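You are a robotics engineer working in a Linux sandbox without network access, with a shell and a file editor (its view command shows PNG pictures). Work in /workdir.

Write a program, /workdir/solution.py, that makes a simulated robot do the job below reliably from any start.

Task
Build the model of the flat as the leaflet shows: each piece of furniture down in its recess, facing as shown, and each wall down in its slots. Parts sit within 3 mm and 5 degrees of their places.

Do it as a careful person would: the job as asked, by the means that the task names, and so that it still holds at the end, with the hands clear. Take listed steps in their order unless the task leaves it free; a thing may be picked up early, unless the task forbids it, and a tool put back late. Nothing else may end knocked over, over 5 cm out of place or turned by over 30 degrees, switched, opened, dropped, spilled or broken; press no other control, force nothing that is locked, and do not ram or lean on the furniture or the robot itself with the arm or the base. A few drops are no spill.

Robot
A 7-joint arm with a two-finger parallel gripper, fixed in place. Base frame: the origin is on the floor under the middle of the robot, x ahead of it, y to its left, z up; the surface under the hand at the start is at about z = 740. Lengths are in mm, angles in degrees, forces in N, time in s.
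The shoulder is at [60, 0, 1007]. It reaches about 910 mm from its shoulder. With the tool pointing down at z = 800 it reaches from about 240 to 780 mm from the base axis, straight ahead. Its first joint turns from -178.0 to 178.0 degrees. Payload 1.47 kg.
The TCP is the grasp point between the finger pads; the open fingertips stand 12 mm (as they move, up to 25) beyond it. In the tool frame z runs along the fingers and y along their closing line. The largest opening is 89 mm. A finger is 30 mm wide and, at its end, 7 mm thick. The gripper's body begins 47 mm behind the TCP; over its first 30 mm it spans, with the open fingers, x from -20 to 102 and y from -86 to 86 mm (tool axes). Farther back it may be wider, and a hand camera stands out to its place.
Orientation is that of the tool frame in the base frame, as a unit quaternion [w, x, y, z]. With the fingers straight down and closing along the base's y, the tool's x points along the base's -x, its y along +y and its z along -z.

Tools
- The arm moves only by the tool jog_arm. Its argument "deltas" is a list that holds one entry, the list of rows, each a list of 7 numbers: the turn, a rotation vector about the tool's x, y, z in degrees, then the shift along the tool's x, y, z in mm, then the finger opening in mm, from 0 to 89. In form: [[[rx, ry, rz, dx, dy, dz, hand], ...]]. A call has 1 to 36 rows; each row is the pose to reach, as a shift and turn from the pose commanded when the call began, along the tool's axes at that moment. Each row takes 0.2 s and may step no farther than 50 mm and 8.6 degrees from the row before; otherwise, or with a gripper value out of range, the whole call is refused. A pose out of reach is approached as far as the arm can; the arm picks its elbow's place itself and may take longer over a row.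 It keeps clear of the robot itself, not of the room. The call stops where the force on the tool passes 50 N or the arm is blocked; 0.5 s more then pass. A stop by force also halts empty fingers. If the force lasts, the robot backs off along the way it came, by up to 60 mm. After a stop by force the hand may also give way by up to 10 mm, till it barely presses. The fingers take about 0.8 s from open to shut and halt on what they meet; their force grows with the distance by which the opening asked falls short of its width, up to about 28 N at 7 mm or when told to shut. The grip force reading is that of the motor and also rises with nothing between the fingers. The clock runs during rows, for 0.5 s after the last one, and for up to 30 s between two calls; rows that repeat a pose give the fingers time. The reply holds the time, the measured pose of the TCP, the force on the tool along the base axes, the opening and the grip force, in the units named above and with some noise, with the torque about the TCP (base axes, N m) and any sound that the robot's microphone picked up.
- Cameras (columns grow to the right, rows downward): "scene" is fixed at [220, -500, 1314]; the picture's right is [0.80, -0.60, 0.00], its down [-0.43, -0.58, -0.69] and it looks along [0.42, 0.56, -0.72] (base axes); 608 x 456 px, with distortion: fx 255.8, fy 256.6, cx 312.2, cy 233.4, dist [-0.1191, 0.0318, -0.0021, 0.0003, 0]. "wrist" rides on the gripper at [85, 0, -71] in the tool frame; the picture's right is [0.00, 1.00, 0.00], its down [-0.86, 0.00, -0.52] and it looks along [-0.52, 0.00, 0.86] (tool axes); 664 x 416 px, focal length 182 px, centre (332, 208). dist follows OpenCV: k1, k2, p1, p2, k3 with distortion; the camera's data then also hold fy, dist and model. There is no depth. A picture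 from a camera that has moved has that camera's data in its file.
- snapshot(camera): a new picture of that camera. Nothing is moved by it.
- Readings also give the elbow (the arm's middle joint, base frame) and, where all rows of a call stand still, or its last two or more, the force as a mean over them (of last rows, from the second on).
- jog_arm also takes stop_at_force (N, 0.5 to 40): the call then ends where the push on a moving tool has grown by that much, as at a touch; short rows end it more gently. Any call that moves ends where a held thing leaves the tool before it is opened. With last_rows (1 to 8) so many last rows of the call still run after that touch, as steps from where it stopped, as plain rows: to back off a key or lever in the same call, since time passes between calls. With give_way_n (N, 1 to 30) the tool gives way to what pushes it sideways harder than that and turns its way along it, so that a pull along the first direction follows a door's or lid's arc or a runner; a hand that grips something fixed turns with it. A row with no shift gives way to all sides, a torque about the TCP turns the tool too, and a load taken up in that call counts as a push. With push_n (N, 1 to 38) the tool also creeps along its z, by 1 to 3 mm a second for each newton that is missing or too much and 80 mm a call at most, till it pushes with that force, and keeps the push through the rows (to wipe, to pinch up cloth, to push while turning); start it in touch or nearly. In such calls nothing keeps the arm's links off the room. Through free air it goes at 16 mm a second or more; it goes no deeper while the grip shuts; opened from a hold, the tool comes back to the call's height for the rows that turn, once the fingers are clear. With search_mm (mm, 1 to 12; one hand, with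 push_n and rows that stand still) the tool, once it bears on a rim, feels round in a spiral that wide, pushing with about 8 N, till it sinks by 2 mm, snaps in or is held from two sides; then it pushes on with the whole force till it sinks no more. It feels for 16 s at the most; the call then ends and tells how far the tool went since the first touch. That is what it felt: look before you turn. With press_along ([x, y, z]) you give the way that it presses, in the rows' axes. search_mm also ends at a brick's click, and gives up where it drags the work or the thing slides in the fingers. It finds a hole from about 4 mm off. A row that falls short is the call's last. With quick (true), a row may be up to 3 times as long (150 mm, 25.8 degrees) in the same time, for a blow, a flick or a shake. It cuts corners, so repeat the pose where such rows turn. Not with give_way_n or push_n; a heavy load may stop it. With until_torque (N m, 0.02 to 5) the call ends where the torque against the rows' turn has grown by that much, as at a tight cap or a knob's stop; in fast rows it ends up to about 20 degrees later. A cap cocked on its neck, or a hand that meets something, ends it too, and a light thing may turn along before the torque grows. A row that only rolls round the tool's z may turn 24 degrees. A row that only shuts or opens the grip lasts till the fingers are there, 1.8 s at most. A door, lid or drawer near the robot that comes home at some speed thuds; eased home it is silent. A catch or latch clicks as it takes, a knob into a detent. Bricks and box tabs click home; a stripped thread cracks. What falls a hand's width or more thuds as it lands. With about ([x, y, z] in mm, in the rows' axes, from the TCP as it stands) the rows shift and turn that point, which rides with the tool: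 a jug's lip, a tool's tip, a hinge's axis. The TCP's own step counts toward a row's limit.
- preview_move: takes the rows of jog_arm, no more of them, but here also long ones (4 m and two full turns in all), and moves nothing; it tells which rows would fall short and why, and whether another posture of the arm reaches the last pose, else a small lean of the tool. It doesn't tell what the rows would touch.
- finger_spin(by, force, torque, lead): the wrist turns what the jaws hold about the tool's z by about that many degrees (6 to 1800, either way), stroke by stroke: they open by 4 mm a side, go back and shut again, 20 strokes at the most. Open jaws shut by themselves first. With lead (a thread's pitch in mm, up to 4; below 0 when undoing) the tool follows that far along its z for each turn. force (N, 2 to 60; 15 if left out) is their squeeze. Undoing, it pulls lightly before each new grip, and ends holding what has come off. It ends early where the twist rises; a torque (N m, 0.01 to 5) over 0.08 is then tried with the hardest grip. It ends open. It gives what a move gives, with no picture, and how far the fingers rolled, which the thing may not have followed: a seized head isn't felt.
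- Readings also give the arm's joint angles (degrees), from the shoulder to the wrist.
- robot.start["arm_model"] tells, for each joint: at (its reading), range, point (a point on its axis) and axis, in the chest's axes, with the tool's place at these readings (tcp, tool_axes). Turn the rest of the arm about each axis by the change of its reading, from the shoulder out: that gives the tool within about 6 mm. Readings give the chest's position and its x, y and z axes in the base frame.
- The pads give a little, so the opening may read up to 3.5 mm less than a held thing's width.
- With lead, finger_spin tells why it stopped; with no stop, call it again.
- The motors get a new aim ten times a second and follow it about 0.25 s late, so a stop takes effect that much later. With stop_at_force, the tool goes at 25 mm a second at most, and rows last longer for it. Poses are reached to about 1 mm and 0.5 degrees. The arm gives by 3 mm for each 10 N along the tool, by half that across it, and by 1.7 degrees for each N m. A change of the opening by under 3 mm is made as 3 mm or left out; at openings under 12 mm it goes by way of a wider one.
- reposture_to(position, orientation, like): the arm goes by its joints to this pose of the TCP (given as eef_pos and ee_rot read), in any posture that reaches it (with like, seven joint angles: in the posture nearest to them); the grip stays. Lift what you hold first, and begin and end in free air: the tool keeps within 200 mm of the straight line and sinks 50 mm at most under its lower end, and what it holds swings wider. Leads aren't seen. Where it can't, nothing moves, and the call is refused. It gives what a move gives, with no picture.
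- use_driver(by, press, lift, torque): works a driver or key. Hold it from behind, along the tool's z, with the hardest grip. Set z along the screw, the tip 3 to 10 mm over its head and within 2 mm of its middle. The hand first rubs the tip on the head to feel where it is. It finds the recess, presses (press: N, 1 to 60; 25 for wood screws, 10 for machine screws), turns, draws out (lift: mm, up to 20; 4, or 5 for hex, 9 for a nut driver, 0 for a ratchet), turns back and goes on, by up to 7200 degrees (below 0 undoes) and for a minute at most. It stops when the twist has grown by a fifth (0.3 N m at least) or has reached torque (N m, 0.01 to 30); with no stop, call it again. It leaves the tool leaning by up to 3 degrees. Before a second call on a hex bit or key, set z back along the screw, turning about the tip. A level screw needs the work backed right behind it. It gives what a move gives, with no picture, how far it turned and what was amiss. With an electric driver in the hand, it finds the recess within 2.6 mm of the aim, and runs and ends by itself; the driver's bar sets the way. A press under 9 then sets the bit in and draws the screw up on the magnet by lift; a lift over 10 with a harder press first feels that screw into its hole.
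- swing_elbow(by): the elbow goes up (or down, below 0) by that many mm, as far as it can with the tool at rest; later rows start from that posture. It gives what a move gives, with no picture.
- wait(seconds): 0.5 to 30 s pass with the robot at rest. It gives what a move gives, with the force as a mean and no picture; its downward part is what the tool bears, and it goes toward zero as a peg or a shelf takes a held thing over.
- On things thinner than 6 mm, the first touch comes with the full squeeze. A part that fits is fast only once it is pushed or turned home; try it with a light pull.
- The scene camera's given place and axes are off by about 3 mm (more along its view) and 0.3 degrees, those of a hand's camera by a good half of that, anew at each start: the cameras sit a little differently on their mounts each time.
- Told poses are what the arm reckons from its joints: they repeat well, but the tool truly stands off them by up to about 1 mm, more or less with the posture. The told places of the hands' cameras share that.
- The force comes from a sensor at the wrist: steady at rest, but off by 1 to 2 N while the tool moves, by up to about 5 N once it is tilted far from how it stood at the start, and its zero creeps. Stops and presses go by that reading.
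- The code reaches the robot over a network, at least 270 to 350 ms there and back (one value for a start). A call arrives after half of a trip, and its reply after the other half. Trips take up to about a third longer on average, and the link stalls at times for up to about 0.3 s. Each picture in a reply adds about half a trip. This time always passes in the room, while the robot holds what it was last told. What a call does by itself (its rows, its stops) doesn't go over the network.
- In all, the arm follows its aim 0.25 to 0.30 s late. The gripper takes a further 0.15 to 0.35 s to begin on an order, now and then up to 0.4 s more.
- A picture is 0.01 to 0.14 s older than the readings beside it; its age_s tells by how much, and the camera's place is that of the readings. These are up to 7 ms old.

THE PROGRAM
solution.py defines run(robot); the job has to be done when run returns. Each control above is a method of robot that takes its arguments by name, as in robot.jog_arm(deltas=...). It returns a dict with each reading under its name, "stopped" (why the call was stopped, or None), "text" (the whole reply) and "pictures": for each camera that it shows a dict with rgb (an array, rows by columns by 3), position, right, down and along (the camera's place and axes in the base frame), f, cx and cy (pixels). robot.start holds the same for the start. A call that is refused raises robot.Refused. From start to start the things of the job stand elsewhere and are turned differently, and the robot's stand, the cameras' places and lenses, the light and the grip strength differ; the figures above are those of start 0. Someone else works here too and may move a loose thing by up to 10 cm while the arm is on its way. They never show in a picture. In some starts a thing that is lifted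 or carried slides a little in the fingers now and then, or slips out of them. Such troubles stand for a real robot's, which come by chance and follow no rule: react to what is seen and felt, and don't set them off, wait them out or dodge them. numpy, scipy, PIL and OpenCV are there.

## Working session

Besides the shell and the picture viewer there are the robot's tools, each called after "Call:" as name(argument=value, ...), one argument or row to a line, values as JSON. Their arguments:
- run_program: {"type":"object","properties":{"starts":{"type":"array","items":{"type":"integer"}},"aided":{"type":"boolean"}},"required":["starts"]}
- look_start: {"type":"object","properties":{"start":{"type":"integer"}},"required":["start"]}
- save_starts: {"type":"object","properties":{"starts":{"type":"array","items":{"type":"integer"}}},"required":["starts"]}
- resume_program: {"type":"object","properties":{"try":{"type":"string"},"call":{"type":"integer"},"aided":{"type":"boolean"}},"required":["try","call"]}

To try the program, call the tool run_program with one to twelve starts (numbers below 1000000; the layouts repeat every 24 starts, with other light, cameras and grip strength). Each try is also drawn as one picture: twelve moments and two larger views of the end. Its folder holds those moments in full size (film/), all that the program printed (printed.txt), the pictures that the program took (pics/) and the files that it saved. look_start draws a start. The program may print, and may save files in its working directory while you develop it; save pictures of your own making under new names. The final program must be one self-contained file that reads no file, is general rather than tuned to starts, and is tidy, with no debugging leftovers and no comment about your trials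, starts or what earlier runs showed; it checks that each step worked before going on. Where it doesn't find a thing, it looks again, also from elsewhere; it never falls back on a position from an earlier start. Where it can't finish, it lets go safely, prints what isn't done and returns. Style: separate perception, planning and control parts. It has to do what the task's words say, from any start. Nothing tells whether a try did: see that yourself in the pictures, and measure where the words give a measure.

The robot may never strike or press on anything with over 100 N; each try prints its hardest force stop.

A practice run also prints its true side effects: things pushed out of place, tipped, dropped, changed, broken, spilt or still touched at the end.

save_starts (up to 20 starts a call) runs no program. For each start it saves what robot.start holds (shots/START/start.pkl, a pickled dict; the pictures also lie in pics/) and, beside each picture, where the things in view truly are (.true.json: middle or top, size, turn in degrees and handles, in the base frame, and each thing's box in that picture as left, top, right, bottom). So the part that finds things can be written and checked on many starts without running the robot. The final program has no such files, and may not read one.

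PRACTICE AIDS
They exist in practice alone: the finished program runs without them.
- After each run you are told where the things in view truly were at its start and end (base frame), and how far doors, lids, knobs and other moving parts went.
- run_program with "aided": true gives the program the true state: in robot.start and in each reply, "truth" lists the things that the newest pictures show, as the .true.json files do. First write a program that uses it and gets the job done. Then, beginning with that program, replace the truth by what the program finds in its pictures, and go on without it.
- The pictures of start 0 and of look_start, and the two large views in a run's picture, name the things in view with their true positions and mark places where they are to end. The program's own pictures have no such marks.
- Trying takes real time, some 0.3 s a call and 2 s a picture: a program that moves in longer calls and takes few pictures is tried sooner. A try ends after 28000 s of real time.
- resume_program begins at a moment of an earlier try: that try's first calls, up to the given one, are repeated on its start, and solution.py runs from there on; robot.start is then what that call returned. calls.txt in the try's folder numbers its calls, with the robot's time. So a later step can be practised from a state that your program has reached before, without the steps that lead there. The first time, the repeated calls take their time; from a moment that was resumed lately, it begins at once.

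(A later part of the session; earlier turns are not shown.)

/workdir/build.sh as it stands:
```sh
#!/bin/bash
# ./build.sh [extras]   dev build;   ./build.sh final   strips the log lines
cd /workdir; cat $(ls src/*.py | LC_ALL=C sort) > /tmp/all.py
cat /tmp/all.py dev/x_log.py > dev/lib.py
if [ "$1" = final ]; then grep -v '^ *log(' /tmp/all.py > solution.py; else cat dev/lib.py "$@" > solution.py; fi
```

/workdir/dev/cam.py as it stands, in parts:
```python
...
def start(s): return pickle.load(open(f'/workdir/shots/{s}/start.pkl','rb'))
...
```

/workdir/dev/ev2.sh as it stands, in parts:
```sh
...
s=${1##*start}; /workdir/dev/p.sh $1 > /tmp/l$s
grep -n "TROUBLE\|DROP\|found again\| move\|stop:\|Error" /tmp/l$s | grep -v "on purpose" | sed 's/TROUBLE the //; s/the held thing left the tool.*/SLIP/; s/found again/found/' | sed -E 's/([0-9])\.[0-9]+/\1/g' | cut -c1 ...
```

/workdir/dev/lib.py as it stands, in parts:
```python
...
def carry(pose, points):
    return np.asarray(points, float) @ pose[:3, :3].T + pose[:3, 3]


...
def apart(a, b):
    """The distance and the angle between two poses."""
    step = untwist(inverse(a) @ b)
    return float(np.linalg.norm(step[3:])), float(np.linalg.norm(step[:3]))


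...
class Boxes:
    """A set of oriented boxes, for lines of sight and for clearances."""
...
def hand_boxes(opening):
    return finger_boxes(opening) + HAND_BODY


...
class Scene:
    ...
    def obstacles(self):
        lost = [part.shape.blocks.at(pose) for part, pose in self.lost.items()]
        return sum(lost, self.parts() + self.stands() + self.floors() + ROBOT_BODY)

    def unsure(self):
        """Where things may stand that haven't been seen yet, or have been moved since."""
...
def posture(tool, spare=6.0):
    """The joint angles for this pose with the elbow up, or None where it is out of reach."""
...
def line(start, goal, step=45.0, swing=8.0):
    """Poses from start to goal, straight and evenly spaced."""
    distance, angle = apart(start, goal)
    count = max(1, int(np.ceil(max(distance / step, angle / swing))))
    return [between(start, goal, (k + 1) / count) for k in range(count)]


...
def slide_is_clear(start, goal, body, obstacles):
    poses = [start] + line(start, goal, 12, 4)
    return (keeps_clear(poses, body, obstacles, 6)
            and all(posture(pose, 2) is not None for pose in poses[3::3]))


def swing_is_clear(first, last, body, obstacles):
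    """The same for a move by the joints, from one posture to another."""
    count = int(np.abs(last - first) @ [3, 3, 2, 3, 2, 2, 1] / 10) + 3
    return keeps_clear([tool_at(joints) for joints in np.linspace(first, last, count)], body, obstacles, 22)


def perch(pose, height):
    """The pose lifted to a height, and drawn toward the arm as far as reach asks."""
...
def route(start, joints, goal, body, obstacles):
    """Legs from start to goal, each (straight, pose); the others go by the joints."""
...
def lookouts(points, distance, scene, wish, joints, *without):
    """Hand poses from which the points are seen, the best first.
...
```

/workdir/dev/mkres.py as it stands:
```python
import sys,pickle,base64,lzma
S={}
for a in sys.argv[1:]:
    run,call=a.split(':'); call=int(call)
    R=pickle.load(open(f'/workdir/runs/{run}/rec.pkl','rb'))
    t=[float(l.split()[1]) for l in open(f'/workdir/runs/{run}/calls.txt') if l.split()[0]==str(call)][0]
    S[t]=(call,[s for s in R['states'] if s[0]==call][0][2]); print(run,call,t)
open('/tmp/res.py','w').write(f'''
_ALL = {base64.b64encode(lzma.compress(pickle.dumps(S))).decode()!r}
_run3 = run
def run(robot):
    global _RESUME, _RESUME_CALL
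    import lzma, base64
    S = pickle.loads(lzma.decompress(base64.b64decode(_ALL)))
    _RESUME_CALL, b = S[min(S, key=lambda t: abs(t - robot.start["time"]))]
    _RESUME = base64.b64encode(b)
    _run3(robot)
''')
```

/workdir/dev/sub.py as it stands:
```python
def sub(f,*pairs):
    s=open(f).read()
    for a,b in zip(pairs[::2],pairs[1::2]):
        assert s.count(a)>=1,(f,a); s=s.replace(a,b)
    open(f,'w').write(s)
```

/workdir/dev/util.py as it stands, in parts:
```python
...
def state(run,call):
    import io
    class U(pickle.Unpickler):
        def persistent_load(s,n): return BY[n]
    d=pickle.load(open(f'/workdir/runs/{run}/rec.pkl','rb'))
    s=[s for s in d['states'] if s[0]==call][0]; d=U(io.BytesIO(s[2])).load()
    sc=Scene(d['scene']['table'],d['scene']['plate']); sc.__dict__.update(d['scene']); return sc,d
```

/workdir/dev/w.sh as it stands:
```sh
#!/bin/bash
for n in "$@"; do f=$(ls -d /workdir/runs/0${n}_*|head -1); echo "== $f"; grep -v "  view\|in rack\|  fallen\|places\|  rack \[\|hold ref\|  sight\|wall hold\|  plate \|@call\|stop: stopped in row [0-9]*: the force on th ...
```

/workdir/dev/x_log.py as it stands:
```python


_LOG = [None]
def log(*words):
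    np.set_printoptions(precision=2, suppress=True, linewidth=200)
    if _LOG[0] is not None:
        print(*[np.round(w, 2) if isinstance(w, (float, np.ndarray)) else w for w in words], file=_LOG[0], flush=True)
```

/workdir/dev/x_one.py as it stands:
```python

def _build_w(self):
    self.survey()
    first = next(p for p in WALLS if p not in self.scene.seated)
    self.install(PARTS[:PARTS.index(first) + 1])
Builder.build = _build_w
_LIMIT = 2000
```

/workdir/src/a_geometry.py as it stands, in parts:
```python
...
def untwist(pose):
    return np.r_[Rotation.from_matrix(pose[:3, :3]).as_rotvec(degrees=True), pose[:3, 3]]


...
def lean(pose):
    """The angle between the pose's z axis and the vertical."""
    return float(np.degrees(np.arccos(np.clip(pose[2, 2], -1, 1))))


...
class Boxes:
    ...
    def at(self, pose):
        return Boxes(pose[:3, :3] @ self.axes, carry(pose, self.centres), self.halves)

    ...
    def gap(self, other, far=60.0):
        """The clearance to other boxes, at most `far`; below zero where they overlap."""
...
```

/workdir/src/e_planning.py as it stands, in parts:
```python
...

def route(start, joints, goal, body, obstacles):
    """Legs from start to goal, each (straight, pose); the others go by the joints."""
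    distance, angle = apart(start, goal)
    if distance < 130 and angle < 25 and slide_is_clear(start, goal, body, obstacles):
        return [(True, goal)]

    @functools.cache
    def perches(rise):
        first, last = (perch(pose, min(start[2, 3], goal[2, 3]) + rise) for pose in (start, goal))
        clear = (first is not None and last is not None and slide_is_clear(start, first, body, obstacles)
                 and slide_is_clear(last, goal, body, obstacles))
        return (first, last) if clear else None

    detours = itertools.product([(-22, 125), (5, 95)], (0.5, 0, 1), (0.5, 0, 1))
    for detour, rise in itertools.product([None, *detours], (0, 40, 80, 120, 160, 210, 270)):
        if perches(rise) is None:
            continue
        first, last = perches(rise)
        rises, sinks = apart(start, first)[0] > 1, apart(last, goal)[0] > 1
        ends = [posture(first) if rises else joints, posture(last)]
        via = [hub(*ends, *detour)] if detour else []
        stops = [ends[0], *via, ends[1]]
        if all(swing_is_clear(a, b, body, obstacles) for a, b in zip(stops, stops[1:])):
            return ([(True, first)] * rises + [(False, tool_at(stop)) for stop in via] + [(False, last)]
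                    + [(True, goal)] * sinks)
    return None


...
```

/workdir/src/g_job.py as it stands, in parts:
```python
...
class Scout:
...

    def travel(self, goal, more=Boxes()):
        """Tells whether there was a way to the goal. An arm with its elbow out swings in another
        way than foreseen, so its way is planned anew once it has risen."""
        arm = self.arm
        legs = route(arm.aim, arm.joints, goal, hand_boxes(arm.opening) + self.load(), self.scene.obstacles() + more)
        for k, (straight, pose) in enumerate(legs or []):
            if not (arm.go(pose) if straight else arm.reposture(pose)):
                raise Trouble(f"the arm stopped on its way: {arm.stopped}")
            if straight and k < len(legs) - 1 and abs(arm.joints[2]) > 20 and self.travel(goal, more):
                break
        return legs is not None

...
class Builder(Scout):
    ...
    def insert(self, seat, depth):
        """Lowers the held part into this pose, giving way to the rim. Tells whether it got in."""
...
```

View /workdir/runs/061_start55/film.png

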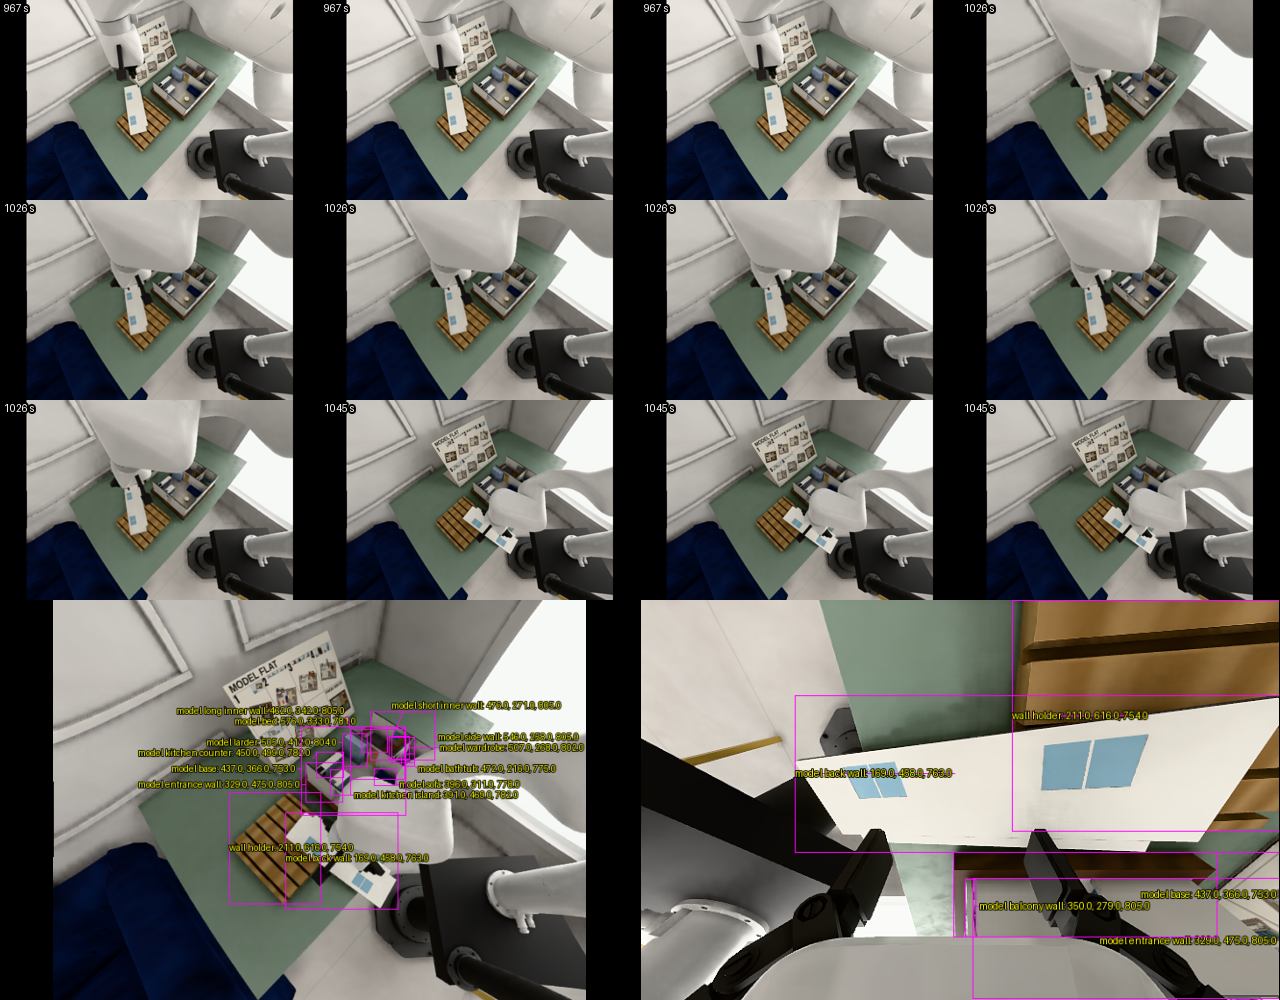

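```bash
cd /workdir && cat > dev/t60.py <<'EOF'
from t53 import *
sc,d=state('061_start55',539); start=d['aim']
print(untwist(start),180-lean(start),posture(start),posture(start,-50))
body=hand_boxes(89); obs=sc.obstacles()+sc.unsure()
print('gaps',body.at(start).gap(sc.obstacles(),60),body.at(start).gap(sc.unsure(),60))
for h in start[2,3]+np.array([0,40,80,120,160,210,270]):
    a=perch(start,h)
    if a is None: print(h,None); continue
    poses=[start]+line(start,a,12,4)
    print(round(h),np.round(posture(a)),np.round(a[:3,3]),slide_is_clear(start,a,body,obs),[round(body.at(p).gap(obs,60)) for p in poses][::2],[posture(p,2) is not None for p in poses[3::3]])
EOF
python dev/t60.py; sed -n '/def gap/,$p' src/a_geometry.py
```

```text
[ 68.84 166.07   0.72 167.8  447.   821.  ] 0.5123465097102269 [ 76.54  10.78   0.   130.25  -0.48  38.55 -58.06] [ 76.54  10.78   0.   130.25  -0.48  38.55 -58.06]
gaps 37.435721593297444 -109.19385104644408
821 [ 77.  11.   0. 130.  -0.  39. -58.] [168. 447. 821.] True [-109] []
861 [ 77.   6.   0. 128.  -0.  45. -58.] [168. 447. 861.] False [-109, -101, -81] [True]
901 [ 77.   2.   0. 126.  -0.  52. -58.] [168. 447. 901.] False [-109, -99, -76, -53] [True, True]
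941 [ 77.  -1.   0. 122.  -0.  58. -58.] [168. 447. 941.] False [-109, -100, -78, -56, -34, -12] [True, True, True]
981 [ 77.  -3.   0. 118.  -0.  65. -58.] [168. 447. 981.] False [-109, -99, -76, -53, -30, -7, 16, 39] [True, True, True, True]
1031 [ 77.  -4.   0. 111.  -0.  73. -58.] [ 168.  447. 1031.] False [-109, -98, -75, -51, -28, -5, 19, 42, 60, 60] [True, True, True, True, True, True]
1091 [ 77.  -4.   0. 101.  -0.  82. -58.] [ 168.  447. 1091.] True [-109, -98, -74, -51, -28, -4, 19, 43, 60, 60, 60, 60] [True, True, True, True, True, True, True]
    def gap(self, other, far=60.0):
        """The clearance to other boxes, at most `far`; below zero where they overlap."""
        if not len(self) or not len(other):
            return far
        offset = other.centres[None] - self.centres[:, None]
        radii = np.linalg.norm(self.halves, axis=1)[:, None] + np.linalg.norm(other.halves, axis=1)
        i, j = np.nonzero(np.linalg.norm(offset, axis=2) - radii < far)
        if not len(i):
            return far
        a, b = self.axes[i].transpose(0, 2, 1), other.axes[j].transpose(0, 2, 1)
        crossed = np.cross(a[:, :, None], b[:, None]).reshape(-1, 9, 3)
        ways = unit(np.concatenate([a, b, crossed], 1))
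        extent = (np.abs(ways @ self.axes[i]) @ self.halves[i][..., None]
                  + np.abs(ways @ other.axes[j]) @ other.halves[j][..., None])[..., 0]
        gaps = np.abs(ways @ offset[i, j][..., None])[..., 0] - extent
        gaps[np.linalg.norm(ways, axis=2) < 0.5] = -np.inf
        return float(min(far, gaps.max(1).min()))
```

```bash
cd /workdir && cat >> dev/t60.py <<'EOF'
import itertools
P=carry(sc.table,[[0,0,0]])
for tool in itertools.islice(lookouts(P,250,sc,from_above,posture(start)),3):
    print(np.round(tool[:3,3]),np.round(posture(tool)),route(start,posture(start),tool,body,obs) is not None)
    for rise in (0,40,80,120,160,210,270):
        a,b=(perch(p,min(start[2,3],tool[2,3])+rise) for p in (start,tool))
        if b is None: print(rise,None); continue
        print(rise,slide_is_clear(start,a,body,obs),slide_is_clear(b,tool,body,obs),swing_is_clear(posture(a),posture(b),body,obs))
print(list(sc.lost),sc.surveyed, len(list(lookouts(P,250,sc,from_above,posture(start)))))
EOF
python dev/t60.py | tail -26 | sed 's/Part(name=\([^,]*\),.*/\1/' | cut -c1-200
```

```text
1091 [ 77.  -4.   0. 101.  -0.  82. -58.] [ 168.  447. 1091.] True [-109, -98, -74, -51, -28, -4, 19, 43, 60, 60, 60, 60] [True, True, True, True, True, True, True]
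[453. 338. 930.] [ 37.  10.   0. 111.  12.  58. -89.] True
0 True True False
40 False True False
80 False True False
120 False True False
160 False True True
210 False True True
270 True True True
[469. 312. 946.] [ 37.   9.   0. 109.  -0.  62. -83.] True
0 True True False
40 False True True
80 False True False
120 False True False
160 False True True
210 False True True
270 True True True
[460. 343. 930.] [  37.   14.    0.  106.   11.   62. -104.] True
0 True True False
40 False True False
80 False True False
120 False True False
160 False True True
210 False True True
270 True True True
['back wall'
```

```bash
cd /workdir && python - <<'EOF'
import sys; sys.path.insert(0,'dev')
from sub import sub
sub('src/e_planning.py',
'''def route(start, joints, goal, body, obstacles):
    """Legs from start to goal, each (straight, pose); the others go by the joints."""
    distance, angle = apart(start, goal)
''','''def route(start, joints, goal, body, known, unsure):
    """Legs from start to goal, each (straight, pose); the others go by the joints. Where it is
    unsure what stands in a place, the hand keeps out of it or rises from it."""
    obstacles, (distance, angle) = known + unsure, apart(start, goal)
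''',
"slide_is_clear(start, first, body, obstacles)\n", "slide_is_clear(start, first, body, known)\n")
sub('src/g_job.py',
"def travel(self, goal, more=Boxes()):","def travel(self, goal, unsure=Boxes()):",
"self.scene.obstacles() + more)","self.scene.obstacles(), unsure)",
"self.travel(goal, more)","self.travel(goal, unsure)")
EOF
grep -n "route(" src/*.py dev/x_*.py; python dev/mkres.py 061_start55:539 && ./build.sh dev/x_rec.py dev/x_one.py /tmp/res.py
```

```text
src/e_planning.py:102:def route(start, joints, goal, body, known, unsure):
src/g_job.py:27:        legs = route(arm.aim, arm.joints, goal, hand_boxes(arm.opening) + self.load(), self.scene.obstacles(), unsure)
dev/x_dropw.py:12:    legs = route(arm.aim, arm.joints, goal, hand_boxes(arm.opening) + self.load(), scene.obstacles())
061_start55 539 1045.1
```

Call:
resume_program(
  try="061_start55",
  call=539,
)

```text
start 55: the program ran to its end; ended at 1255 s after 83 calls; force stops 0; side effects: none; picture: runs/062_start55/film.png
truly, at the start (base frame, mm): model sofa middle [510.0, 95.0, 757.0], turned 24.0 degrees; model coffee table middle [746.0, 130.0, 751.0], turned 104.0 degrees; model tv unit middle [704.0, 71.0, 765.0], turned -162.0 degrees; model bed middle [614.0, 164.0, 760.0], turned 42.0 degrees; model bathtub middle [824.0, -20.0, 754.0], turned 83.0 degrees; model washstand middle [718.0, 343.0, 760.0], turned -19.0 degrees; model desk middle [758.0, 14.0, 765.0], turned 59.0 degrees; model kitchen island middle [372.0, 168.0, 761.0], turned -31.0 degrees; model kitchen counter middle [819.0, 245.0, 761.0], turned -153.0 degrees; model larder middle [697.0, 247.0, 783.0], turned -81.0 degrees; model wardrobe middle [792.0, 72.0, 781.0], turned -123.0 degrees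; model long inner wall middle [256.0, 576.0, 798.0], turned 48.0 degrees; model short inner wall middle [286.0, 550.0, 798.0], turned 48.0 degrees; model entrance wall middle [196.0, 629.0, 798.0], turned 48.0 degrees; model side wall middle [226.0, 603.0, 798.0], turned 48.0 degrees; model back wall middle [137.0, 682.0, 798.0], turned 48.0 degrees
truly, at the end (base frame, mm): model sofa middle [396.0, 311.0, 778.0], turned -135.0 degrees; model coffee table middle [341.0, 363.0, 773.0], turned 104.0 degrees; model tv unit middle [287.0, 410.0, 786.0], turned 45.0 degrees; model bed middle [576.0, 333.0, 781.0], turned -45.0 degrees; model bathtub middle [472.0, 216.0, 775.0], turned 45.0 degrees; model washstand middle [405.0, 250.0, 781.0], turned 135.0 degrees; model desk middle [555.0, 397.0, 786.0], turned -45.0 degrees; model kitchen island middle [391.0, 469.0, 782.0], turned 135.0 degrees; model kitchen counter middle [450.0, 499.0, 782.0], turned -45.0 degrees; model larder middle [505.0, 412.0, 804.0], turned -135.0 degrees; model wardrobe middle [507.0, 268.0, 802.0], turned 135.0 degrees; model long inner wall middle [462.0, 342.0, 805.0], turned 45.0 degrees; model short inner wall middle [476.0, 271.0, 805.0], turned -45.0 degrees; model entrance wall middle [329.0, 475.0, 805.0], turned 45.0 degrees; model side wall middle [545.0, 258.0, 805.0], turned -135.0 degrees; model back wall middle [524.0, 453.0, 805.0], turned 135.0 degrees
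The flat is built.
```

```bash
cd /workdir && dev/w.sh 62 | head -50
```

```text
== /workdir/runs/062_start55
 found again back wall [-77.93 -51.18 32.96 208.64 429.53 764.21]
 move back wall aside 25.7
 grip 19.5 of 6.0 [-1.9 -0.67 3.44] tilt 55.73 [-128.09 0. 103.12]
 rack 0 3.6 [-0.8 0.1 -0.7]
 seated 0.8 0.9 0.6 0.6 0.9 0.7 1.4 0.5 0.7 0.8 0.8 0.6 1.0 0.5 0.7 0.7 0.5
 found again back wall [ 0.01 -0. -131.59 285.75 550.53 747.78]
 move back wall seat 1.9
 grip 6.1 of 6.0 [-0.33 0.01 -0.38] tilt 0.23 [24. -0. 94.62]
 insert -0.2 [ 0.02 0.07 -0.03 0.27 -0.1 -0.22] [-1.36 -0.87 5.49]
 seated 0.8
```

```bash
cd /workdir && sed -i 's/scene.obstacles())$/scene.obstacles(), Boxes())/' dev/x_dropw.py && ./build.sh dev/x_rec.py && rm -rf /tmp/src_063 && cp -r src /tmp/src_063
```

```text
(no output)
```

Call:
run_program(
  starts=[92,93,94,95,96,97,98,99,100,101,102,103],
)

```text
start 92: the program ran to its end; ended at 1076 s after 584 calls; force stops 0; side effects: none; picture: runs/063_start92/film.png
truly, at the start (base frame, mm): model sofa middle [470.0, -388.0, 757.0], turned -110.0 degrees; model coffee table middle [301.0, -530.0, 751.0], turned -27.0 degrees; model tv unit middle [376.0, -579.0, 765.0], turned 145.0 degrees; model bed middle [332.0, -390.0, 760.0], turned 98.0 degrees; model bathtub middle [335.0, -461.0, 754.0], turned 10.0 degrees; model washstand middle [584.0, -372.0, 760.0], turned 126.0 degrees; model desk middle [554.0, -282.0, 765.0], turned -178.0 degrees; model kitchen island middle [724.0, -418.0, 761.0], turned 15.0 degrees; model kitchen counter middle [534.0, -372.0, 761.0], turned -88.0 degrees; model larder middle [355.0, -279.0, 783.0], turned 157.0 degrees; model wardrobe middle [561.0, -490.0, 781.0],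 turned -12.0 degrees; model long inner wall middle [558.0, 237.0, 798.0], turned 21.0 degrees; model short inner wall middle [572.0, 200.0, 798.0], turned 21.0 degrees; model entrance wall middle [529.0, 312.0, 798.0], turned 21.0 degrees; model side wall middle [544.0, 275.0, 798.0], turned 21.0 degrees; model back wall middle [501.0, 387.0, 798.0], turned 21.0 degrees
truly, at the end (base frame, mm): model sofa middle [399.0, -60.0, 778.0], turned -180.0 degrees; model coffee table middle [398.0, 14.0, 773.0], turned 35.0 degrees; model tv unit middle [393.0, 87.0, 786.0], turned 0.0 degrees; model bed middle [543.0, -172.0, 781.0], turned -90.0 degrees; model bathtub middle [386.0, -180.0, 775.0], turned 180.0 degrees; model washstand middle [363.0, -110.0, 781.0], turned 90.0 degrees; model desk middle [572.0, -112.0, 786.0], turned -90.0 degrees; model kitchen island middle [508.0, 55.0, 782.0], turned 90.0 degrees; model kitchen counter middle [571.0, 35.0, 782.0], turned -90.0 degrees; model larder middle [548.0, -65.0, 804.0], turned -180.0 degrees; model wardrobe middle [448.0, -169.0, 802.0], turned 90.0 degrees; model long inner wall middle [468.0, -85.0, 805.0], turned 0.0 degrees; model short inner wall middle [428.0, -145.0, 805.0], turned -90.0 degrees; model entrance wall middle [468.0, 103.0, 805.0], turned 0.0 degrees; model side wall middle [468.0, -203.0, 805.0], turned 180.0 degrees; model back wall middle [591.0, -51.0, 805.0], turned -90.0 degrees
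The flat is built.

start 93: the program ran to its end; ended at 960 s after 506 calls; force stops 0; side effects: none; picture: runs/063_start93/film.png
truly, at the start (base frame, mm): model sofa middle [431.0, 92.0, 757.0], turned 117.0 degrees; model coffee table middle [742.0, 214.0, 751.0], turned 154.0 degrees; model tv unit middle [683.0, -36.0, 765.0], turned -52.0 degrees; model bed middle [713.0, 281.0, 760.0], turned -51.0 degrees; model bathtub middle [562.0, 52.0, 754.0], turned 120.0 degrees; model washstand middle [720.0, 79.0, 760.0], turned -82.0 degrees; model desk middle [534.0, 151.0, 765.0], turned -178.0 degrees; model kitchen island middle [593.0, 234.0, 761.0], turned 166.0 degrees; model kitchen counter middle [798.0, 144.0, 761.0], turned -132.0 degrees; model larder middle [749.0, 397.0, 783.0], turned 44.0 degrees; model wardrobe middle [604.0, 432.0, 781.0], turned 170.0 degrees; model long inner wall middle [218.0, 627.0, 798.0], turned 64.0 degrees; model short inner wall middle [254.0, 610.0, 798.0], turned 64.0 degrees; model entrance wall middle [146.0, 662.0, 798.0], turned 64.0 degrees; model side wall middle [182.0, 645.0, 798.0], turned 64.0 degrees; model back wall middle [74.0, 697.0, 798.0], turned 64.0 degrees
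truly, at the end (base frame, mm): model sofa middle [325.0, 310.0, 778.0], turned -135.0 degrees; model coffee table middle [271.0, 363.0, 773.0], turned -26.0 degrees; model tv unit middle [217.0, 410.0, 786.0], turned 45.0 degrees; model bed middle [506.0, 333.0, 781.0], turned -45.0 degrees; model bathtub middle [400.0, 217.0, 775.0], turned -135.0 degrees; model washstand middle [335.0, 249.0, 781.0], turned 135.0 degrees; model desk middle [484.0, 396.0, 786.0], turned -45.0 degrees; model kitchen island middle [321.0, 469.0, 782.0], turned 135.0 degrees; model kitchen counter middle [379.0, 499.0, 782.0], turned -45.0 degrees; model larder middle [434.0, 412.0, 804.0], turned -135.0 degrees; model wardrobe middle [436.0, 268.0, 802.0], turned 135.0 degrees; model long inner wall middle [391.0, 342.0, 805.0], turned 45.0 degrees; model short inner wall middle [405.0, 271.0, 805.0], turned -45.0 degrees; model entrance wall middle [259.0, 475.0, 805.0], turned 45.0 degrees; model side wall middle [475.0, 258.0, 805.0], turned 45.0 degrees; model back wall middle [453.0, 453.0, 805.0], turned -45.0 degrees
The flat is built.

start 94: the program ran to its end; ended at 1118 s after 583 calls; force stops 0; side effects: none; picture: runs/063_start94/film.png
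truly, at the start (base frame, mm): model sofa middle [577.0, 191.0, 757.0], turned 38.0 degrees; model coffee table middle [740.0, 356.0, 751.0], turned 162.0 degrees; model tv unit middle [459.0, 145.0, 765.0], turned 28.0 degrees; model bed middle [527.0, -2.0, 760.0], turned -67.0 degrees; model bathtub middle [670.0, -6.0, 754.0], turned -162.0 degrees; model washstand middle [482.0, 86.0, 760.0], turned 112.0 degrees; model desk middle [590.0, -89.0, 765.0], turned 48.0 degrees; model kitchen island middle [656.0, 342.0, 761.0], turned -35.0 degrees; model kitchen counter middle [802.0, 255.0, 761.0], turned 55.0 degrees; model larder middle [734.0, 67.0, 783.0], turned -32.0 degrees; model wardrobe middle [550.0, 455.0, 781.0], turned -116.0 degrees; model long inner wall middle [221.0, 603.0, 798.0], turned 54.0 degrees; model short inner wall middle [253.0, 580.0, 798.0], turned 54.0 degrees; model entrance wall middle [155.0, 650.0, 798.0], turned 54.0 degrees; model side wall middle [188.0, 626.0, 798.0], turned 54.0 degrees; model back wall middle [90.0, 696.0, 798.0], turned 54.0 degrees
truly, at the end (base frame, mm): model sofa middle [325.0, 310.0, 778.0], turned -135.0 degrees; model coffee table middle [271.0, 363.0, 773.0], turned -25.0 degrees; model tv unit middle [216.0, 411.0, 786.0], turned 45.0 degrees; model bed middle [506.0, 333.0, 781.0], turned -45.0 degrees; model bathtub middle [401.0, 216.0, 775.0], turned -135.0 degrees; model washstand middle [334.0, 250.0, 781.0], turned 135.0 degrees; model desk middle [484.0, 396.0, 786.0], turned -45.0 degrees; model kitchen island middle [321.0, 469.0, 782.0], turned 135.0 degrees; model kitchen counter middle [379.0, 500.0, 782.0], turned -45.0 degrees; model larder middle [434.0, 412.0, 804.0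], turned -135.0 degrees; model wardrobe middle [437.0, 268.0, 802.0], turned 135.0 degrees; model long inner wall middle [391.0, 342.0, 805.0], turned 45.0 degrees; model short inner wall middle [405.0, 271.0, 805.0], turned -45.0 degrees; model entrance wall middle [258.0, 474.0, 805.0], turned 45.0 degrees; model side wall middle [475.0, 258.0, 805.0], turned 45.0 degrees; model back wall middle [454.0, 453.0, 805.0], turned -45.0 degrees
The flat is built.

start 95: the program ran to its end; ended at 982 s after 513 calls; force stops 0; side effects: none; picture: runs/063_start95/film.png
truly, at the start (base frame, mm): model sofa middle [645.0, 4.0, 757.0], turned 92.0 degrees; model coffee table middle [544.0, -428.0, 751.0], turned -38.0 degrees; model tv unit middle [387.0, -229.0, 765.0], turned 70.0 degrees; model bed middle [365.0, -314.0, 760.0], turned -93.0 degrees; model bathtub middle [457.0, -461.0, 754.0], turned 163.0 degrees; model washstand middle [334.0, -153.0, 760.0], turned -173.0 degrees; model desk middle [715.0, -374.0, 765.0], turned -74.0 degrees; model kitchen island middle [549.0, -283.0, 761.0], turned 75.0 degrees; model kitchen counter middle [462.0, -297.0, 761.0], turned -81.0 degrees; model larder middle [530.0, -177.0, 783.0], turned -57.0 degrees; model wardrobe middle [668.0, -207.0, 781.0], turned -68.0 degrees; model long inner wall middle [459.0, 319.0, 798.0], turned -12.0 degrees; model short inner wall middle [451.0, 280.0, 798.0], turned -12.0 degrees; model entrance wall middle [477.0, 397.0, 798.0], turned -12.0 degrees; model side wall middle [468.0, 358.0, 798.0], turned -12.0 degrees; model back wall middle [494.0, 475.0, 798.0], turned -12.0 degrees
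truly, at the end (base frame, mm): model sofa middle [399.0, 40.0, 778.0], turned 180.0 degrees; model coffee table middle [398.0, 115.0, 773.0], turned -39.0 degrees; model tv unit middle [393.0, 187.0, 786.0], turned 0.0 degrees; model bed middle [544.0, -72.0, 781.0], turned -90.0 degrees; model bathtub middle [386.0, -80.0, 775.0], turned 180.0 degrees; model washstand middle [363.0, -10.0, 781.0], turned 90.0 degrees; model desk middle [572.0, -12.0, 786.0], turned -90.0 degrees; model kitchen island middle [509.0, 155.0, 782.0], turned 90.0 degrees; model kitchen counter middle [571.0, 135.0, 782.0], turned -90.0 degrees; model larder middle [548.0, 35.0, 804.0], turned -180.0 degrees; model wardrobe middle [448.0, -69.0, 802.0], turned 90.0 degrees; model long inner wall middle [468.0, 15.0, 805.0], turned 0.0 degrees; model short inner wall middle [428.0, -44.0, 805.0], turned -90.0 degrees; model entrance wall middle [468.0, 203.0, 805.0], turned 0.0 degrees; model side wall middle [468.0, -103.0, 805.0], turned 0.0 degrees; model back wall middle [591.0, 50.0, 805.0], turned 90.0 degrees
The flat is built.

start 96: the program ran to its end; ended at 951 s after 509 calls; force stops 0; side effects: none; picture: runs/063_start96/film.png
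truly, at the start (base frame, mm): model sofa middle [384.0, -235.0, 757.0], turned 16.0 degrees; model coffee table middle [380.0, -438.0, 751.0], turned 80.0 degrees; model tv unit middle [509.0, -488.0, 765.0], turned -95.0 degrees; model bed middle [377.0, -352.0, 760.0], turned 98.0 degrees; model bathtub middle [337.0, -87.0, 754.0], turned -92.0 degrees; model washstand middle [735.0, -418.0, 760.0], turned -16.0 degrees; model desk middle [652.0, -309.0, 765.0], turned -7.0 degrees; model kitchen island middle [557.0, -232.0, 761.0], turned -33.0 degrees; model kitchen counter middle [550.0, -329.0, 761.0], turned -161.0 degrees; model larder middle [753.0, -214.0, 783.0], turned -98.0 degrees; model wardrobe middle [720.0, -327.0, 781.0], turned 29.0 degrees; model long inner wall middle [580.0, 299.0, 798.0], turned 5.0 degrees; model short inner wall middle [583.0, 259.0, 798.0], turned 5.0 degrees; model entrance wall middle [573.0, 378.0, 798.0], turned 5.0 degrees; model side wall middle [577.0, 338.0, 798.0], turned 5.0 degrees; model back wall middle [567.0, 458.0, 798.0], turned 5.0 degrees
truly, at the end (base frame, mm): model sofa middle [449.0, -10.0, 778.0], turned 180.0 degrees; model coffee table middle [448.0, 65.0, 773.0], turned -100.0 degrees; model tv unit middle [444.0, 137.0, 786.0], turned 0.0 degrees; model bed middle [593.0, -122.0, 781.0], turned -90.0 degrees; model bathtub middle [436.0, -130.0, 775.0], turned 0.0 degrees; model washstand middle [413.0, -60.0, 781.0], turned 90.0 degrees; model desk middle [622.0, -62.0, 786.0], turned -90.0 degrees; model kitchen island middle [558.0, 105.0, 782.0], turned 90.0 degrees; model kitchen counter middle [622.0, 85.0, 782.0], turned -90.0 degrees; model larder middle [598.0, -15.0, 804.0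], turned -180.0 degrees; model wardrobe middle [498.0, -119.0, 802.0], turned 90.0 degrees; model long inner wall middle [518.0, -35.0, 805.0], turned 0.0 degrees; model short inner wall middle [478.0, -94.0, 805.0], turned -90.0 degrees; model entrance wall middle [519.0, 153.0, 805.0], turned 0.0 degrees; model side wall middle [518.0, -153.0, 805.0], turned -180.0 degrees; model back wall middle [641.0, 0.0, 805.0], turned -90.0 degrees
The flat is built.

start 97: the program ran to its end; ended at 1033 s after 539 calls; force stops 0; side effects: none; picture: runs/063_start97/film.png
truly, at the start (base frame, mm): model sofa middle [305.0, 166.0, 757.0], turned 152.0 degrees; model coffee table middle [682.0, 117.0, 751.0], turned -157.0 degrees; model tv unit middle [441.0, 130.0, 765.0], turned -102.0 degrees; model bed middle [609.0, 36.0, 760.0], turned -16.0 degrees; model bathtub middle [510.0, -22.0, 754.0], turned 83.0 degrees; model washstand middle [699.0, 443.0, 760.0], turned -161.0 degrees; model desk middle [552.0, 138.0, 765.0], turned -121.0 degrees; model kitchen island middle [512.0, 270.0, 761.0], turned -145.0 degrees; model kitchen counter middle [709.0, 274.0, 761.0], turned -128.0 degrees; model larder middle [489.0, 513.0, 783.0], turned 91.0 degrees; model wardrobe middle [595.0, 324.0, 781.0], turned -170.0 degrees; model long inner wall middle [187.0, 651.0, 798.0], turned 33.0 degrees; model short inner wall middle [209.0, 618.0, 798.0], turned 33.0 degrees; model entrance wall middle [144.0, 719.0, 798.0], turned 33.0 degrees; model side wall middle [165.0, 685.0, 798.0], turned 33.0 degrees; model back wall middle [100.0, 786.0, 798.0], turned 33.0 degrees
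truly, at the end (base frame, mm): model sofa middle [290.0, 346.0, 778.0], turned -135.0 degrees; model coffee table middle [235.0, 399.0, 773.0], turned 23.0 degrees; model tv unit middle [181.0, 445.0, 786.0], turned 45.0 degrees; model bed middle [471.0, 369.0, 781.0], turned -45.0 degrees; model bathtub middle [365.0, 252.0, 775.0], turned 45.0 degrees; model washstand middle [300.0, 285.0, 781.0], turned 135.0 degrees; model desk middle [449.0, 431.0, 786.0], turned -45.0 degrees; model kitchen island middle [286.0, 504.0, 782.0], turned 135.0 degrees; model kitchen counter middle [344.0, 535.0, 782.0], turned -45.0 degrees; model larder middle [398.0, 448.0, 804.0], turned -135.0 degrees; model wardrobe middle [401.0, 303.0, 802.0], turned 135.0 degrees; model long inner wall middle [356.0, 377.0, 805.0], turned 45.0 degrees; model short inner wall middle [369.0, 307.0, 805.0], turned -45.0 degrees; model entrance wall middle [223.0, 510.0, 805.0], turned 45.0 degrees; model side wall middle [440.0, 293.0, 805.0], turned -135.0 degrees; model back wall middle [418.0, 488.0, 805.0], turned 135.0 degrees
The flat is built.

start 98: the program ran to its end; ended at 965 s after 508 calls; force stops 0; side effects: none; picture: runs/063_start98/film.png
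truly, at the start (base frame, mm): model sofa middle [505.0, 155.0, 757.0], turned -161.0 degrees; model coffee table middle [800.0, 180.0, 751.0], turned 140.0 degrees; model tv unit middle [597.0, 45.0, 765.0], turned -79.0 degrees; model bed middle [422.0, 72.0, 760.0], turned -86.0 degrees; model bathtub middle [623.0, -97.0, 754.0], turned 1.0 degrees; model washstand middle [721.0, 272.0, 760.0], turned -167.0 degrees; model desk middle [510.0, 5.0, 765.0], turned -78.0 degrees; model kitchen island middle [657.0, 362.0, 761.0], turned 117.0 degrees; model kitchen counter middle [655.0, 104.0, 761.0], turned 152.0 degrees; model larder middle [720.0, 403.0, 783.0], turned 150.0 degrees; model wardrobe middle [595.0, 199.0, 781.0], turned -87.0 degrees; model long inner wall middle [176.0, 549.0, 798.0], turned 48.0 degrees; model short inner wall middle [206.0, 523.0, 798.0], turned 48.0 degrees; model entrance wall middle [117.0, 603.0, 798.0], turned 48.0 degrees; model side wall middle [146.0, 576.0, 798.0], turned 48.0 degrees; model back wall middle [57.0, 656.0, 798.0], turned 48.0 degrees
truly, at the end (base frame, mm): model sofa middle [325.0, 311.0, 778.0], turned -135.0 degrees; model coffee table middle [271.0, 363.0, 773.0], turned -130.0 degrees; model tv unit middle [217.0, 410.0, 786.0], turned 45.0 degrees; model bed middle [506.0, 333.0, 781.0], turned -45.0 degrees; model bathtub middle [401.0, 217.0, 775.0], turned 45.0 degrees; model washstand middle [335.0, 249.0, 781.0], turned 135.0 degrees; model desk middle [484.0, 396.0, 786.0], turned -45.0 degrees; model kitchen island middle [321.0, 469.0, 782.0], turned 135.0 degrees; model kitchen counter middle [380.0, 499.0, 782.0], turned -45.0 degrees; model larder middle [434.0, 412.0, 804.0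], turned -135.0 degrees; model wardrobe middle [437.0, 268.0, 802.0], turned 135.0 degrees; model long inner wall middle [391.0, 342.0, 805.0], turned 45.0 degrees; model short inner wall middle [405.0, 271.0, 805.0], turned -45.0 degrees; model entrance wall middle [258.0, 475.0, 805.0], turned 45.0 degrees; model side wall middle [475.0, 258.0, 805.0], turned 45.0 degrees; model back wall middle [453.0, 453.0, 805.0], turned 135.0 degrees
The flat is built.

start 99: the program ran to its end; ended at 1099 s after 580 calls; force stops 0; side effects: none; picture: runs/063_start99/film.png
truly, at the start (base frame, mm): model sofa middle [390.0, -229.0, 757.0], turned 12.0 degrees; model coffee table middle [599.0, -449.0, 751.0], turned 95.0 degrees; model tv unit middle [403.0, -502.0, 765.0], turned 164.0 degrees; model bed middle [304.0, -493.0, 760.0], turned 60.0 degrees; model bathtub middle [460.0, -375.0, 754.0], turned -9.0 degrees; model washstand middle [625.0, -250.0, 760.0], turned 107.0 degrees; model desk middle [364.0, -401.0, 765.0], turned -114.0 degrees; model kitchen island middle [523.0, -248.0, 761.0], turned 153.0 degrees; model kitchen counter middle [292.0, -319.0, 761.0], turned -74.0 degrees; model larder middle [606.0, -378.0, 783.0], turned 14.0 degrees; model wardrobe middle [693.0, -322.0, 781.0], turned -64.0 degrees; model long inner wall middle [488.0, 270.0, 798.0], turned 2.0 degrees; model short inner wall middle [489.0, 230.0, 798.0], turned 2.0 degrees; model entrance wall middle [486.0, 350.0, 798.0], turned 2.0 degrees; model side wall middle [487.0, 310.0, 798.0], turned 2.0 degrees; model back wall middle [483.0, 430.0, 798.0], turned 2.0 degrees
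truly, at the end (base frame, mm): model sofa middle [399.0, -10.0, 778.0], turned 180.0 degrees; model coffee table middle [398.0, 65.0, 773.0], turned -85.0 degrees; model tv unit middle [393.0, 137.0, 786.0], turned 0.0 degrees; model bed middle [544.0, -122.0, 781.0], turned -90.0 degrees; model bathtub middle [386.0, -130.0, 775.0], turned 180.0 degrees; model washstand middle [363.0, -60.0, 781.0], turned 90.0 degrees; model desk middle [572.0, -62.0, 786.0], turned -90.0 degrees; model kitchen island middle [508.0, 105.0, 782.0], turned 90.0 degrees; model kitchen counter middle [571.0, 85.0, 782.0], turned -90.0 degrees; model larder middle [548.0, -15.0, 804.0], turned 180.0 degrees; model wardrobe middle [448.0, -119.0, 802.0], turned 90.0 degrees; model long inner wall middle [469.0, -35.0, 805.0], turned 0.0 degrees; model short inner wall middle [428.0, -94.0, 805.0], turned -90.0 degrees; model entrance wall middle [468.0, 153.0, 805.0], turned 0.0 degrees; model side wall middle [468.0, -153.0, 805.0], turned -180.0 degrees; model back wall middle [591.0, 0.0, 805.0], turned -90.0 degrees
The flat is built.

start 100: the program ran to its end; ended at 969 s after 523 calls; force stops 0; side effects: none; picture: runs/063_start100/film.png
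truly, at the start (base frame, mm): model sofa middle [453.0, 158.0, 757.0], turned -9.0 degrees; model coffee table middle [599.0, 37.0, 751.0], turned -144.0 degrees; model tv unit middle [337.0, 205.0, 765.0], turned 149.0 degrees; model bed middle [608.0, 168.0, 760.0], turned -25.0 degrees; model bathtub middle [695.0, 11.0, 754.0], turned -156.0 degrees; model washstand middle [660.0, 413.0, 760.0], turned 159.0 degrees; model desk middle [482.0, 50.0, 765.0], turned 146.0 degrees; model kitchen island middle [515.0, 223.0, 761.0], turned 119.0 degrees; model kitchen counter middle [607.0, 318.0, 761.0], turned -92.0 degrees; model larder middle [730.0, 134.0, 783.0], turned -21.0 degrees; model wardrobe middle [537.0, 83.0, 781.0], turned -165.0 degrees; model long inner wall middle [201.0, 640.0, 798.0], turned 42.0 degrees; model short inner wall middle [228.0, 610.0, 798.0], turned 42.0 degrees; model entrance wall middle [147.0, 700.0, 798.0], turned 42.0 degrees; model side wall middle [174.0, 670.0, 798.0], turned 42.0 degrees; model back wall middle [94.0, 759.0, 798.0], turned 42.0 degrees
truly, at the end (base frame, mm): model sofa middle [325.0, 381.0, 778.0], turned -135.0 degrees; model coffee table middle [271.0, 434.0, 773.0], turned -144.0 degrees; model tv unit middle [216.0, 481.0, 786.0], turned 45.0 degrees; model bed middle [505.0, 403.0, 781.0], turned -45.0 degrees; model bathtub middle [401.0, 287.0, 775.0], turned -135.0 degrees; model washstand middle [334.0, 321.0, 781.0], turned 135.0 degrees; model desk middle [484.0, 467.0, 786.0], turned -45.0 degrees; model kitchen island middle [321.0, 539.0, 782.0], turned 135.0 degrees; model kitchen counter middle [380.0, 570.0, 782.0], turned -45.0 degrees; model larder middle [434.0, 483.0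, 804.0], turned -135.0 degrees; model wardrobe middle [437.0, 339.0, 802.0], turned 135.0 degrees; model long inner wall middle [391.0, 413.0, 805.0], turned 45.0 degrees; model short inner wall middle [405.0, 342.0, 805.0], turned -45.0 degrees; model entrance wall middle [258.0, 546.0, 805.0], turned 45.0 degrees; model side wall middle [475.0, 329.0, 805.0], turned -135.0 degrees; model back wall middle [454.0, 524.0, 805.0], turned -45.0 degrees
The flat is built.

start 101: the program ran to its end; ended at 1147 s after 609 calls; force stops 0; side effects: none; picture: runs/063_start101/film.png
truly, at the start (base frame, mm): model sofa middle [370.0, -189.0, 757.0], turned -113.0 degrees; model coffee table middle [278.0, -143.0, 751.0], turned 141.0 degrees; model tv unit middle [295.0, -18.0, 765.0], turned -101.0 degrees; model bed middle [475.0, -324.0, 760.0], turned -83.0 degrees; model bathtub middle [498.0, -236.0, 754.0], turned -153.0 degrees; model washstand middle [303.0, -333.0, 760.0], turned 21.0 degrees; model desk middle [626.0, -413.0, 765.0], turned -39.0 degrees; model kitchen island middle [496.0, -167.0, 761.0], turned 3.0 degrees; model kitchen counter middle [652.0, -257.0, 761.0], turned -147.0 degrees; model larder middle [444.0, -504.0, 783.0], turned -150.0 degrees; model wardrobe middle [342.0, -427.0, 781.0], turned -55.0 degrees; model long inner wall middle [515.0, 339.0, 798.0], turned 18.0 degrees; model short inner wall middle [527.0, 301.0, 798.0], turned 18.0 degrees; model entrance wall middle [490.0, 415.0, 798.0], turned 18.0 degrees; model side wall middle [502.0, 377.0, 798.0], turned 18.0 degrees; model back wall middle [466.0, 491.0, 798.0], turned 18.0 degrees
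truly, at the end (base frame, mm): model sofa middle [399.0, 40.0, 778.0], turned -180.0 degrees; model coffee table middle [398.0, 115.0, 773.0], turned 117.0 degrees; model tv unit middle [393.0, 187.0, 786.0], turned 0.0 degrees; model bed middle [543.0, -72.0, 781.0], turned -90.0 degrees; model bathtub middle [386.0, -80.0, 775.0], turned 0.0 degrees; model washstand middle [363.0, -10.0, 781.0], turned 90.0 degrees; model desk middle [572.0, -12.0, 786.0], turned -90.0 degrees; model kitchen island middle [508.0, 155.0, 782.0], turned 90.0 degrees; model kitchen counter middle [572.0, 135.0, 782.0], turned -90.0 degrees; model larder middle [548.0, 35.0, 804.0], turned 180.0 degrees; model wardrobe middle [448.0, -69.0, 802.0], turned 90.0 degrees; model long inner wall middle [468.0, 15.0, 805.0], turned 0.0 degrees; model short inner wall middle [428.0, -44.0, 805.0], turned -90.0 degrees; model entrance wall middle [468.0, 203.0, 805.0], turned 0.0 degrees; model side wall middle [468.0, -103.0, 805.0], turned 0.0 degrees; model back wall middle [591.0, 50.0, 805.0], turned -90.0 degrees
The flat is built.

start 102: the program ran to its end; ended at 1005 s after 544 calls; force stops 0; side effects: none; picture: runs/063_start102/film.png
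truly, at the start (base frame, mm): model sofa middle [447.0, 157.0, 757.0], turned 35.0 degrees; model coffee table middle [611.0, 441.0, 751.0], turned -67.0 degrees; model tv unit middle [502.0, 106.0, 765.0], turned 144.0 degrees; model bed middle [583.0, 361.0, 760.0], turned 134.0 degrees; model bathtub middle [583.0, 12.0, 754.0], turned 45.0 degrees; model washstand middle [574.0, 120.0, 760.0], turned -130.0 degrees; model desk middle [689.0, 220.0, 765.0], turned -171.0 degrees; model kitchen island middle [690.0, -9.0, 761.0], turned -60.0 degrees; model kitchen counter middle [578.0, 217.0, 761.0], turned -40.0 degrees; model larder middle [675.0, 346.0, 783.0], turned -91.0 degrees; model wardrobe middle [661.0, 84.0, 781.0], turned -137.0 degrees; model long inner wall middle [150.0, 618.0, 798.0], turned 44.0 degrees; model short inner wall middle [177.0, 589.0, 798.0], turned 44.0 degrees; model entrance wall middle [95.0, 676.0, 798.0], turned 44.0 degrees; model side wall middle [122.0, 647.0, 798.0], turned 44.0 degrees; model back wall middle [39.0, 734.0, 798.0], turned 44.0 degrees
truly, at the end (base frame, mm): model sofa middle [325.0, 382.0, 778.0], turned -135.0 degrees; model coffee table middle [271.0, 434.0, 773.0], turned -67.0 degrees; model tv unit middle [217.0, 481.0, 786.0], turned 45.0 degrees; model bed middle [506.0, 404.0, 781.0], turned -45.0 degrees; model bathtub middle [400.0, 287.0, 775.0], turned 45.0 degrees; model washstand middle [335.0, 320.0, 781.0], turned 135.0 degrees; model desk middle [484.0, 467.0, 786.0], turned -45.0 degrees; model kitchen island middle [320.0, 540.0, 782.0], turned 135.0 degrees; model kitchen counter middle [379.0, 570.0, 782.0], turned -45.0 degrees; model larder middle [434.0, 483.0, 804.0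], turned -135.0 degrees; model wardrobe middle [437.0, 339.0, 802.0], turned 135.0 degrees; model long inner wall middle [391.0, 412.0, 805.0], turned 45.0 degrees; model short inner wall middle [405.0, 342.0, 805.0], turned -45.0 degrees; model entrance wall middle [258.0, 545.0, 805.0], turned 45.0 degrees; model side wall middle [475.0, 329.0, 805.0], turned 45.0 degrees; model back wall middle [453.0, 524.0, 805.0], turned -45.0 degrees
The flat is built.

start 103: the program ran to its end; ended at 1074 s after 578 calls; force stops 0; side effects: none; picture: runs/063_start103/film.png
truly, at the start (base frame, mm): model sofa middle [510.0, 95.0, 757.0], turned 24.0 degrees; model coffee table middle [746.0, 130.0, 751.0], turned 104.0 degrees; model tv unit middle [704.0, 71.0, 765.0], turned -162.0 degrees; model bed middle [614.0, 164.0, 760.0], turned 42.0 degrees; model bathtub middle [824.0, -20.0, 754.0], turned 83.0 degrees; model washstand middle [718.0, 343.0, 760.0], turned -19.0 degrees; model desk middle [758.0, 14.0, 765.0], turned 59.0 degrees; model kitchen island middle [372.0, 168.0, 761.0], turned -31.0 degrees; model kitchen counter middle [819.0, 245.0, 761.0], turned -153.0 degrees; model larder middle [697.0, 247.0, 783.0], turned -81.0 degrees; model wardrobe middle [792.0, 72.0, 781.0], turned -123.0 degrees; model long inner wall middle [256.0, 576.0, 798.0], turned 48.0 degrees; model short inner wall middle [286.0, 550.0, 798.0], turned 48.0 degrees; model entrance wall middle [196.0, 629.0, 798.0], turned 48.0 degrees; model side wall middle [226.0, 603.0, 798.0], turned 48.0 degrees; model back wall middle [137.0, 682.0, 798.0], turned 48.0 degrees
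truly, at the end (base frame, mm): model sofa middle [396.0, 311.0, 778.0], turned -135.0 degrees; model coffee table middle [341.0, 363.0, 773.0], turned -76.0 degrees; model tv unit middle [287.0, 410.0, 786.0], turned 45.0 degrees; model bed middle [577.0, 333.0, 781.0], turned -45.0 degrees; model bathtub middle [472.0, 216.0, 775.0], turned 45.0 degrees; model washstand middle [405.0, 250.0, 781.0], turned 135.0 degrees; model desk middle [554.0, 396.0, 786.0], turned -45.0 degrees; model kitchen island middle [391.0, 469.0, 782.0], turned 135.0 degrees; model kitchen counter middle [450.0, 499.0, 782.0], turned -45.0 degrees; model larder middle [505.0, 412.0, 804.0], turned -135.0 degrees; model wardrobe middle [507.0, 268.0, 802.0], turned 135.0 degrees; model long inner wall middle [462.0, 342.0, 805.0], turned 45.0 degrees; model short inner wall middle [476.0, 271.0, 805.0], turned -45.0 degrees; model entrance wall middle [329.0, 474.0, 805.0], turned 45.0 degrees; model side wall middle [546.0, 258.0, 805.0], turned 45.0 degrees; model back wall middle [524.0, 453.0, 805.0], turned -45.0 degrees
The flat is built.
```

```bash
cd /workdir; for r in $(ls -d runs/063_* | sort -t t -k3 -n); do echo "${r#runs/063_}: $(grep "TROUBLE\|aside\|out of reach\|swing by\|blocked" $r/log.txt | sed 's/TROUBLE the //; s/  */ /g' | cut -c1-60 | tr '\n' ';')"; done; grep -A8 "^balcony wall" runs/063_start92/log.txt | tail -12 | cut -c1-140
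```

```text
start92:  swing by rows;sofa has been moved;sofa isn't down in its place;
start93: 
start94: coffee table has been moved; move coffee table aside 12.7; swing by rows;part slipped out of the fingers;
start95: 
start96: 
start97: kitchen counter has been moved; move washstand aside 9.6; swing by rows;
start98: 
start99: side wall met something on its way down;side wall met something on its way down;
start100: 
start101: part slipped out of the fingers; move coffee table aside 4.0;coffee table isn't where it was; move coffee table aside 9.3;part slipped out of the fingers;
start102: kitchen counter has been moved;entrance wall doesn't sit well in the fingers;
start103:  move bathtub aside 6.2;balcony wall doesn't sit well in the fingers;
  move balcony wall seat 0.4
  view 146
  sight [-0.    0.   -0.05 -1.04 -0.77 -0.  ] 0.72 0.99
  view 147
  sight [ 0.    0.   -0.   -0.01 -0.1  -0.  ] 0.85 0.98
  grip 5.9 of 6.0 [ 1.48 -0.85 -1.07] tilt 0.11 [ -1.2    0.   104.62]
  view 148
--
balcony wall
  seated 1.1 0.85 0.84 4732 up -0.1 0.86
back wall
  seated 0.4 0.95 0.85 5969 up 9.0 0.48
```

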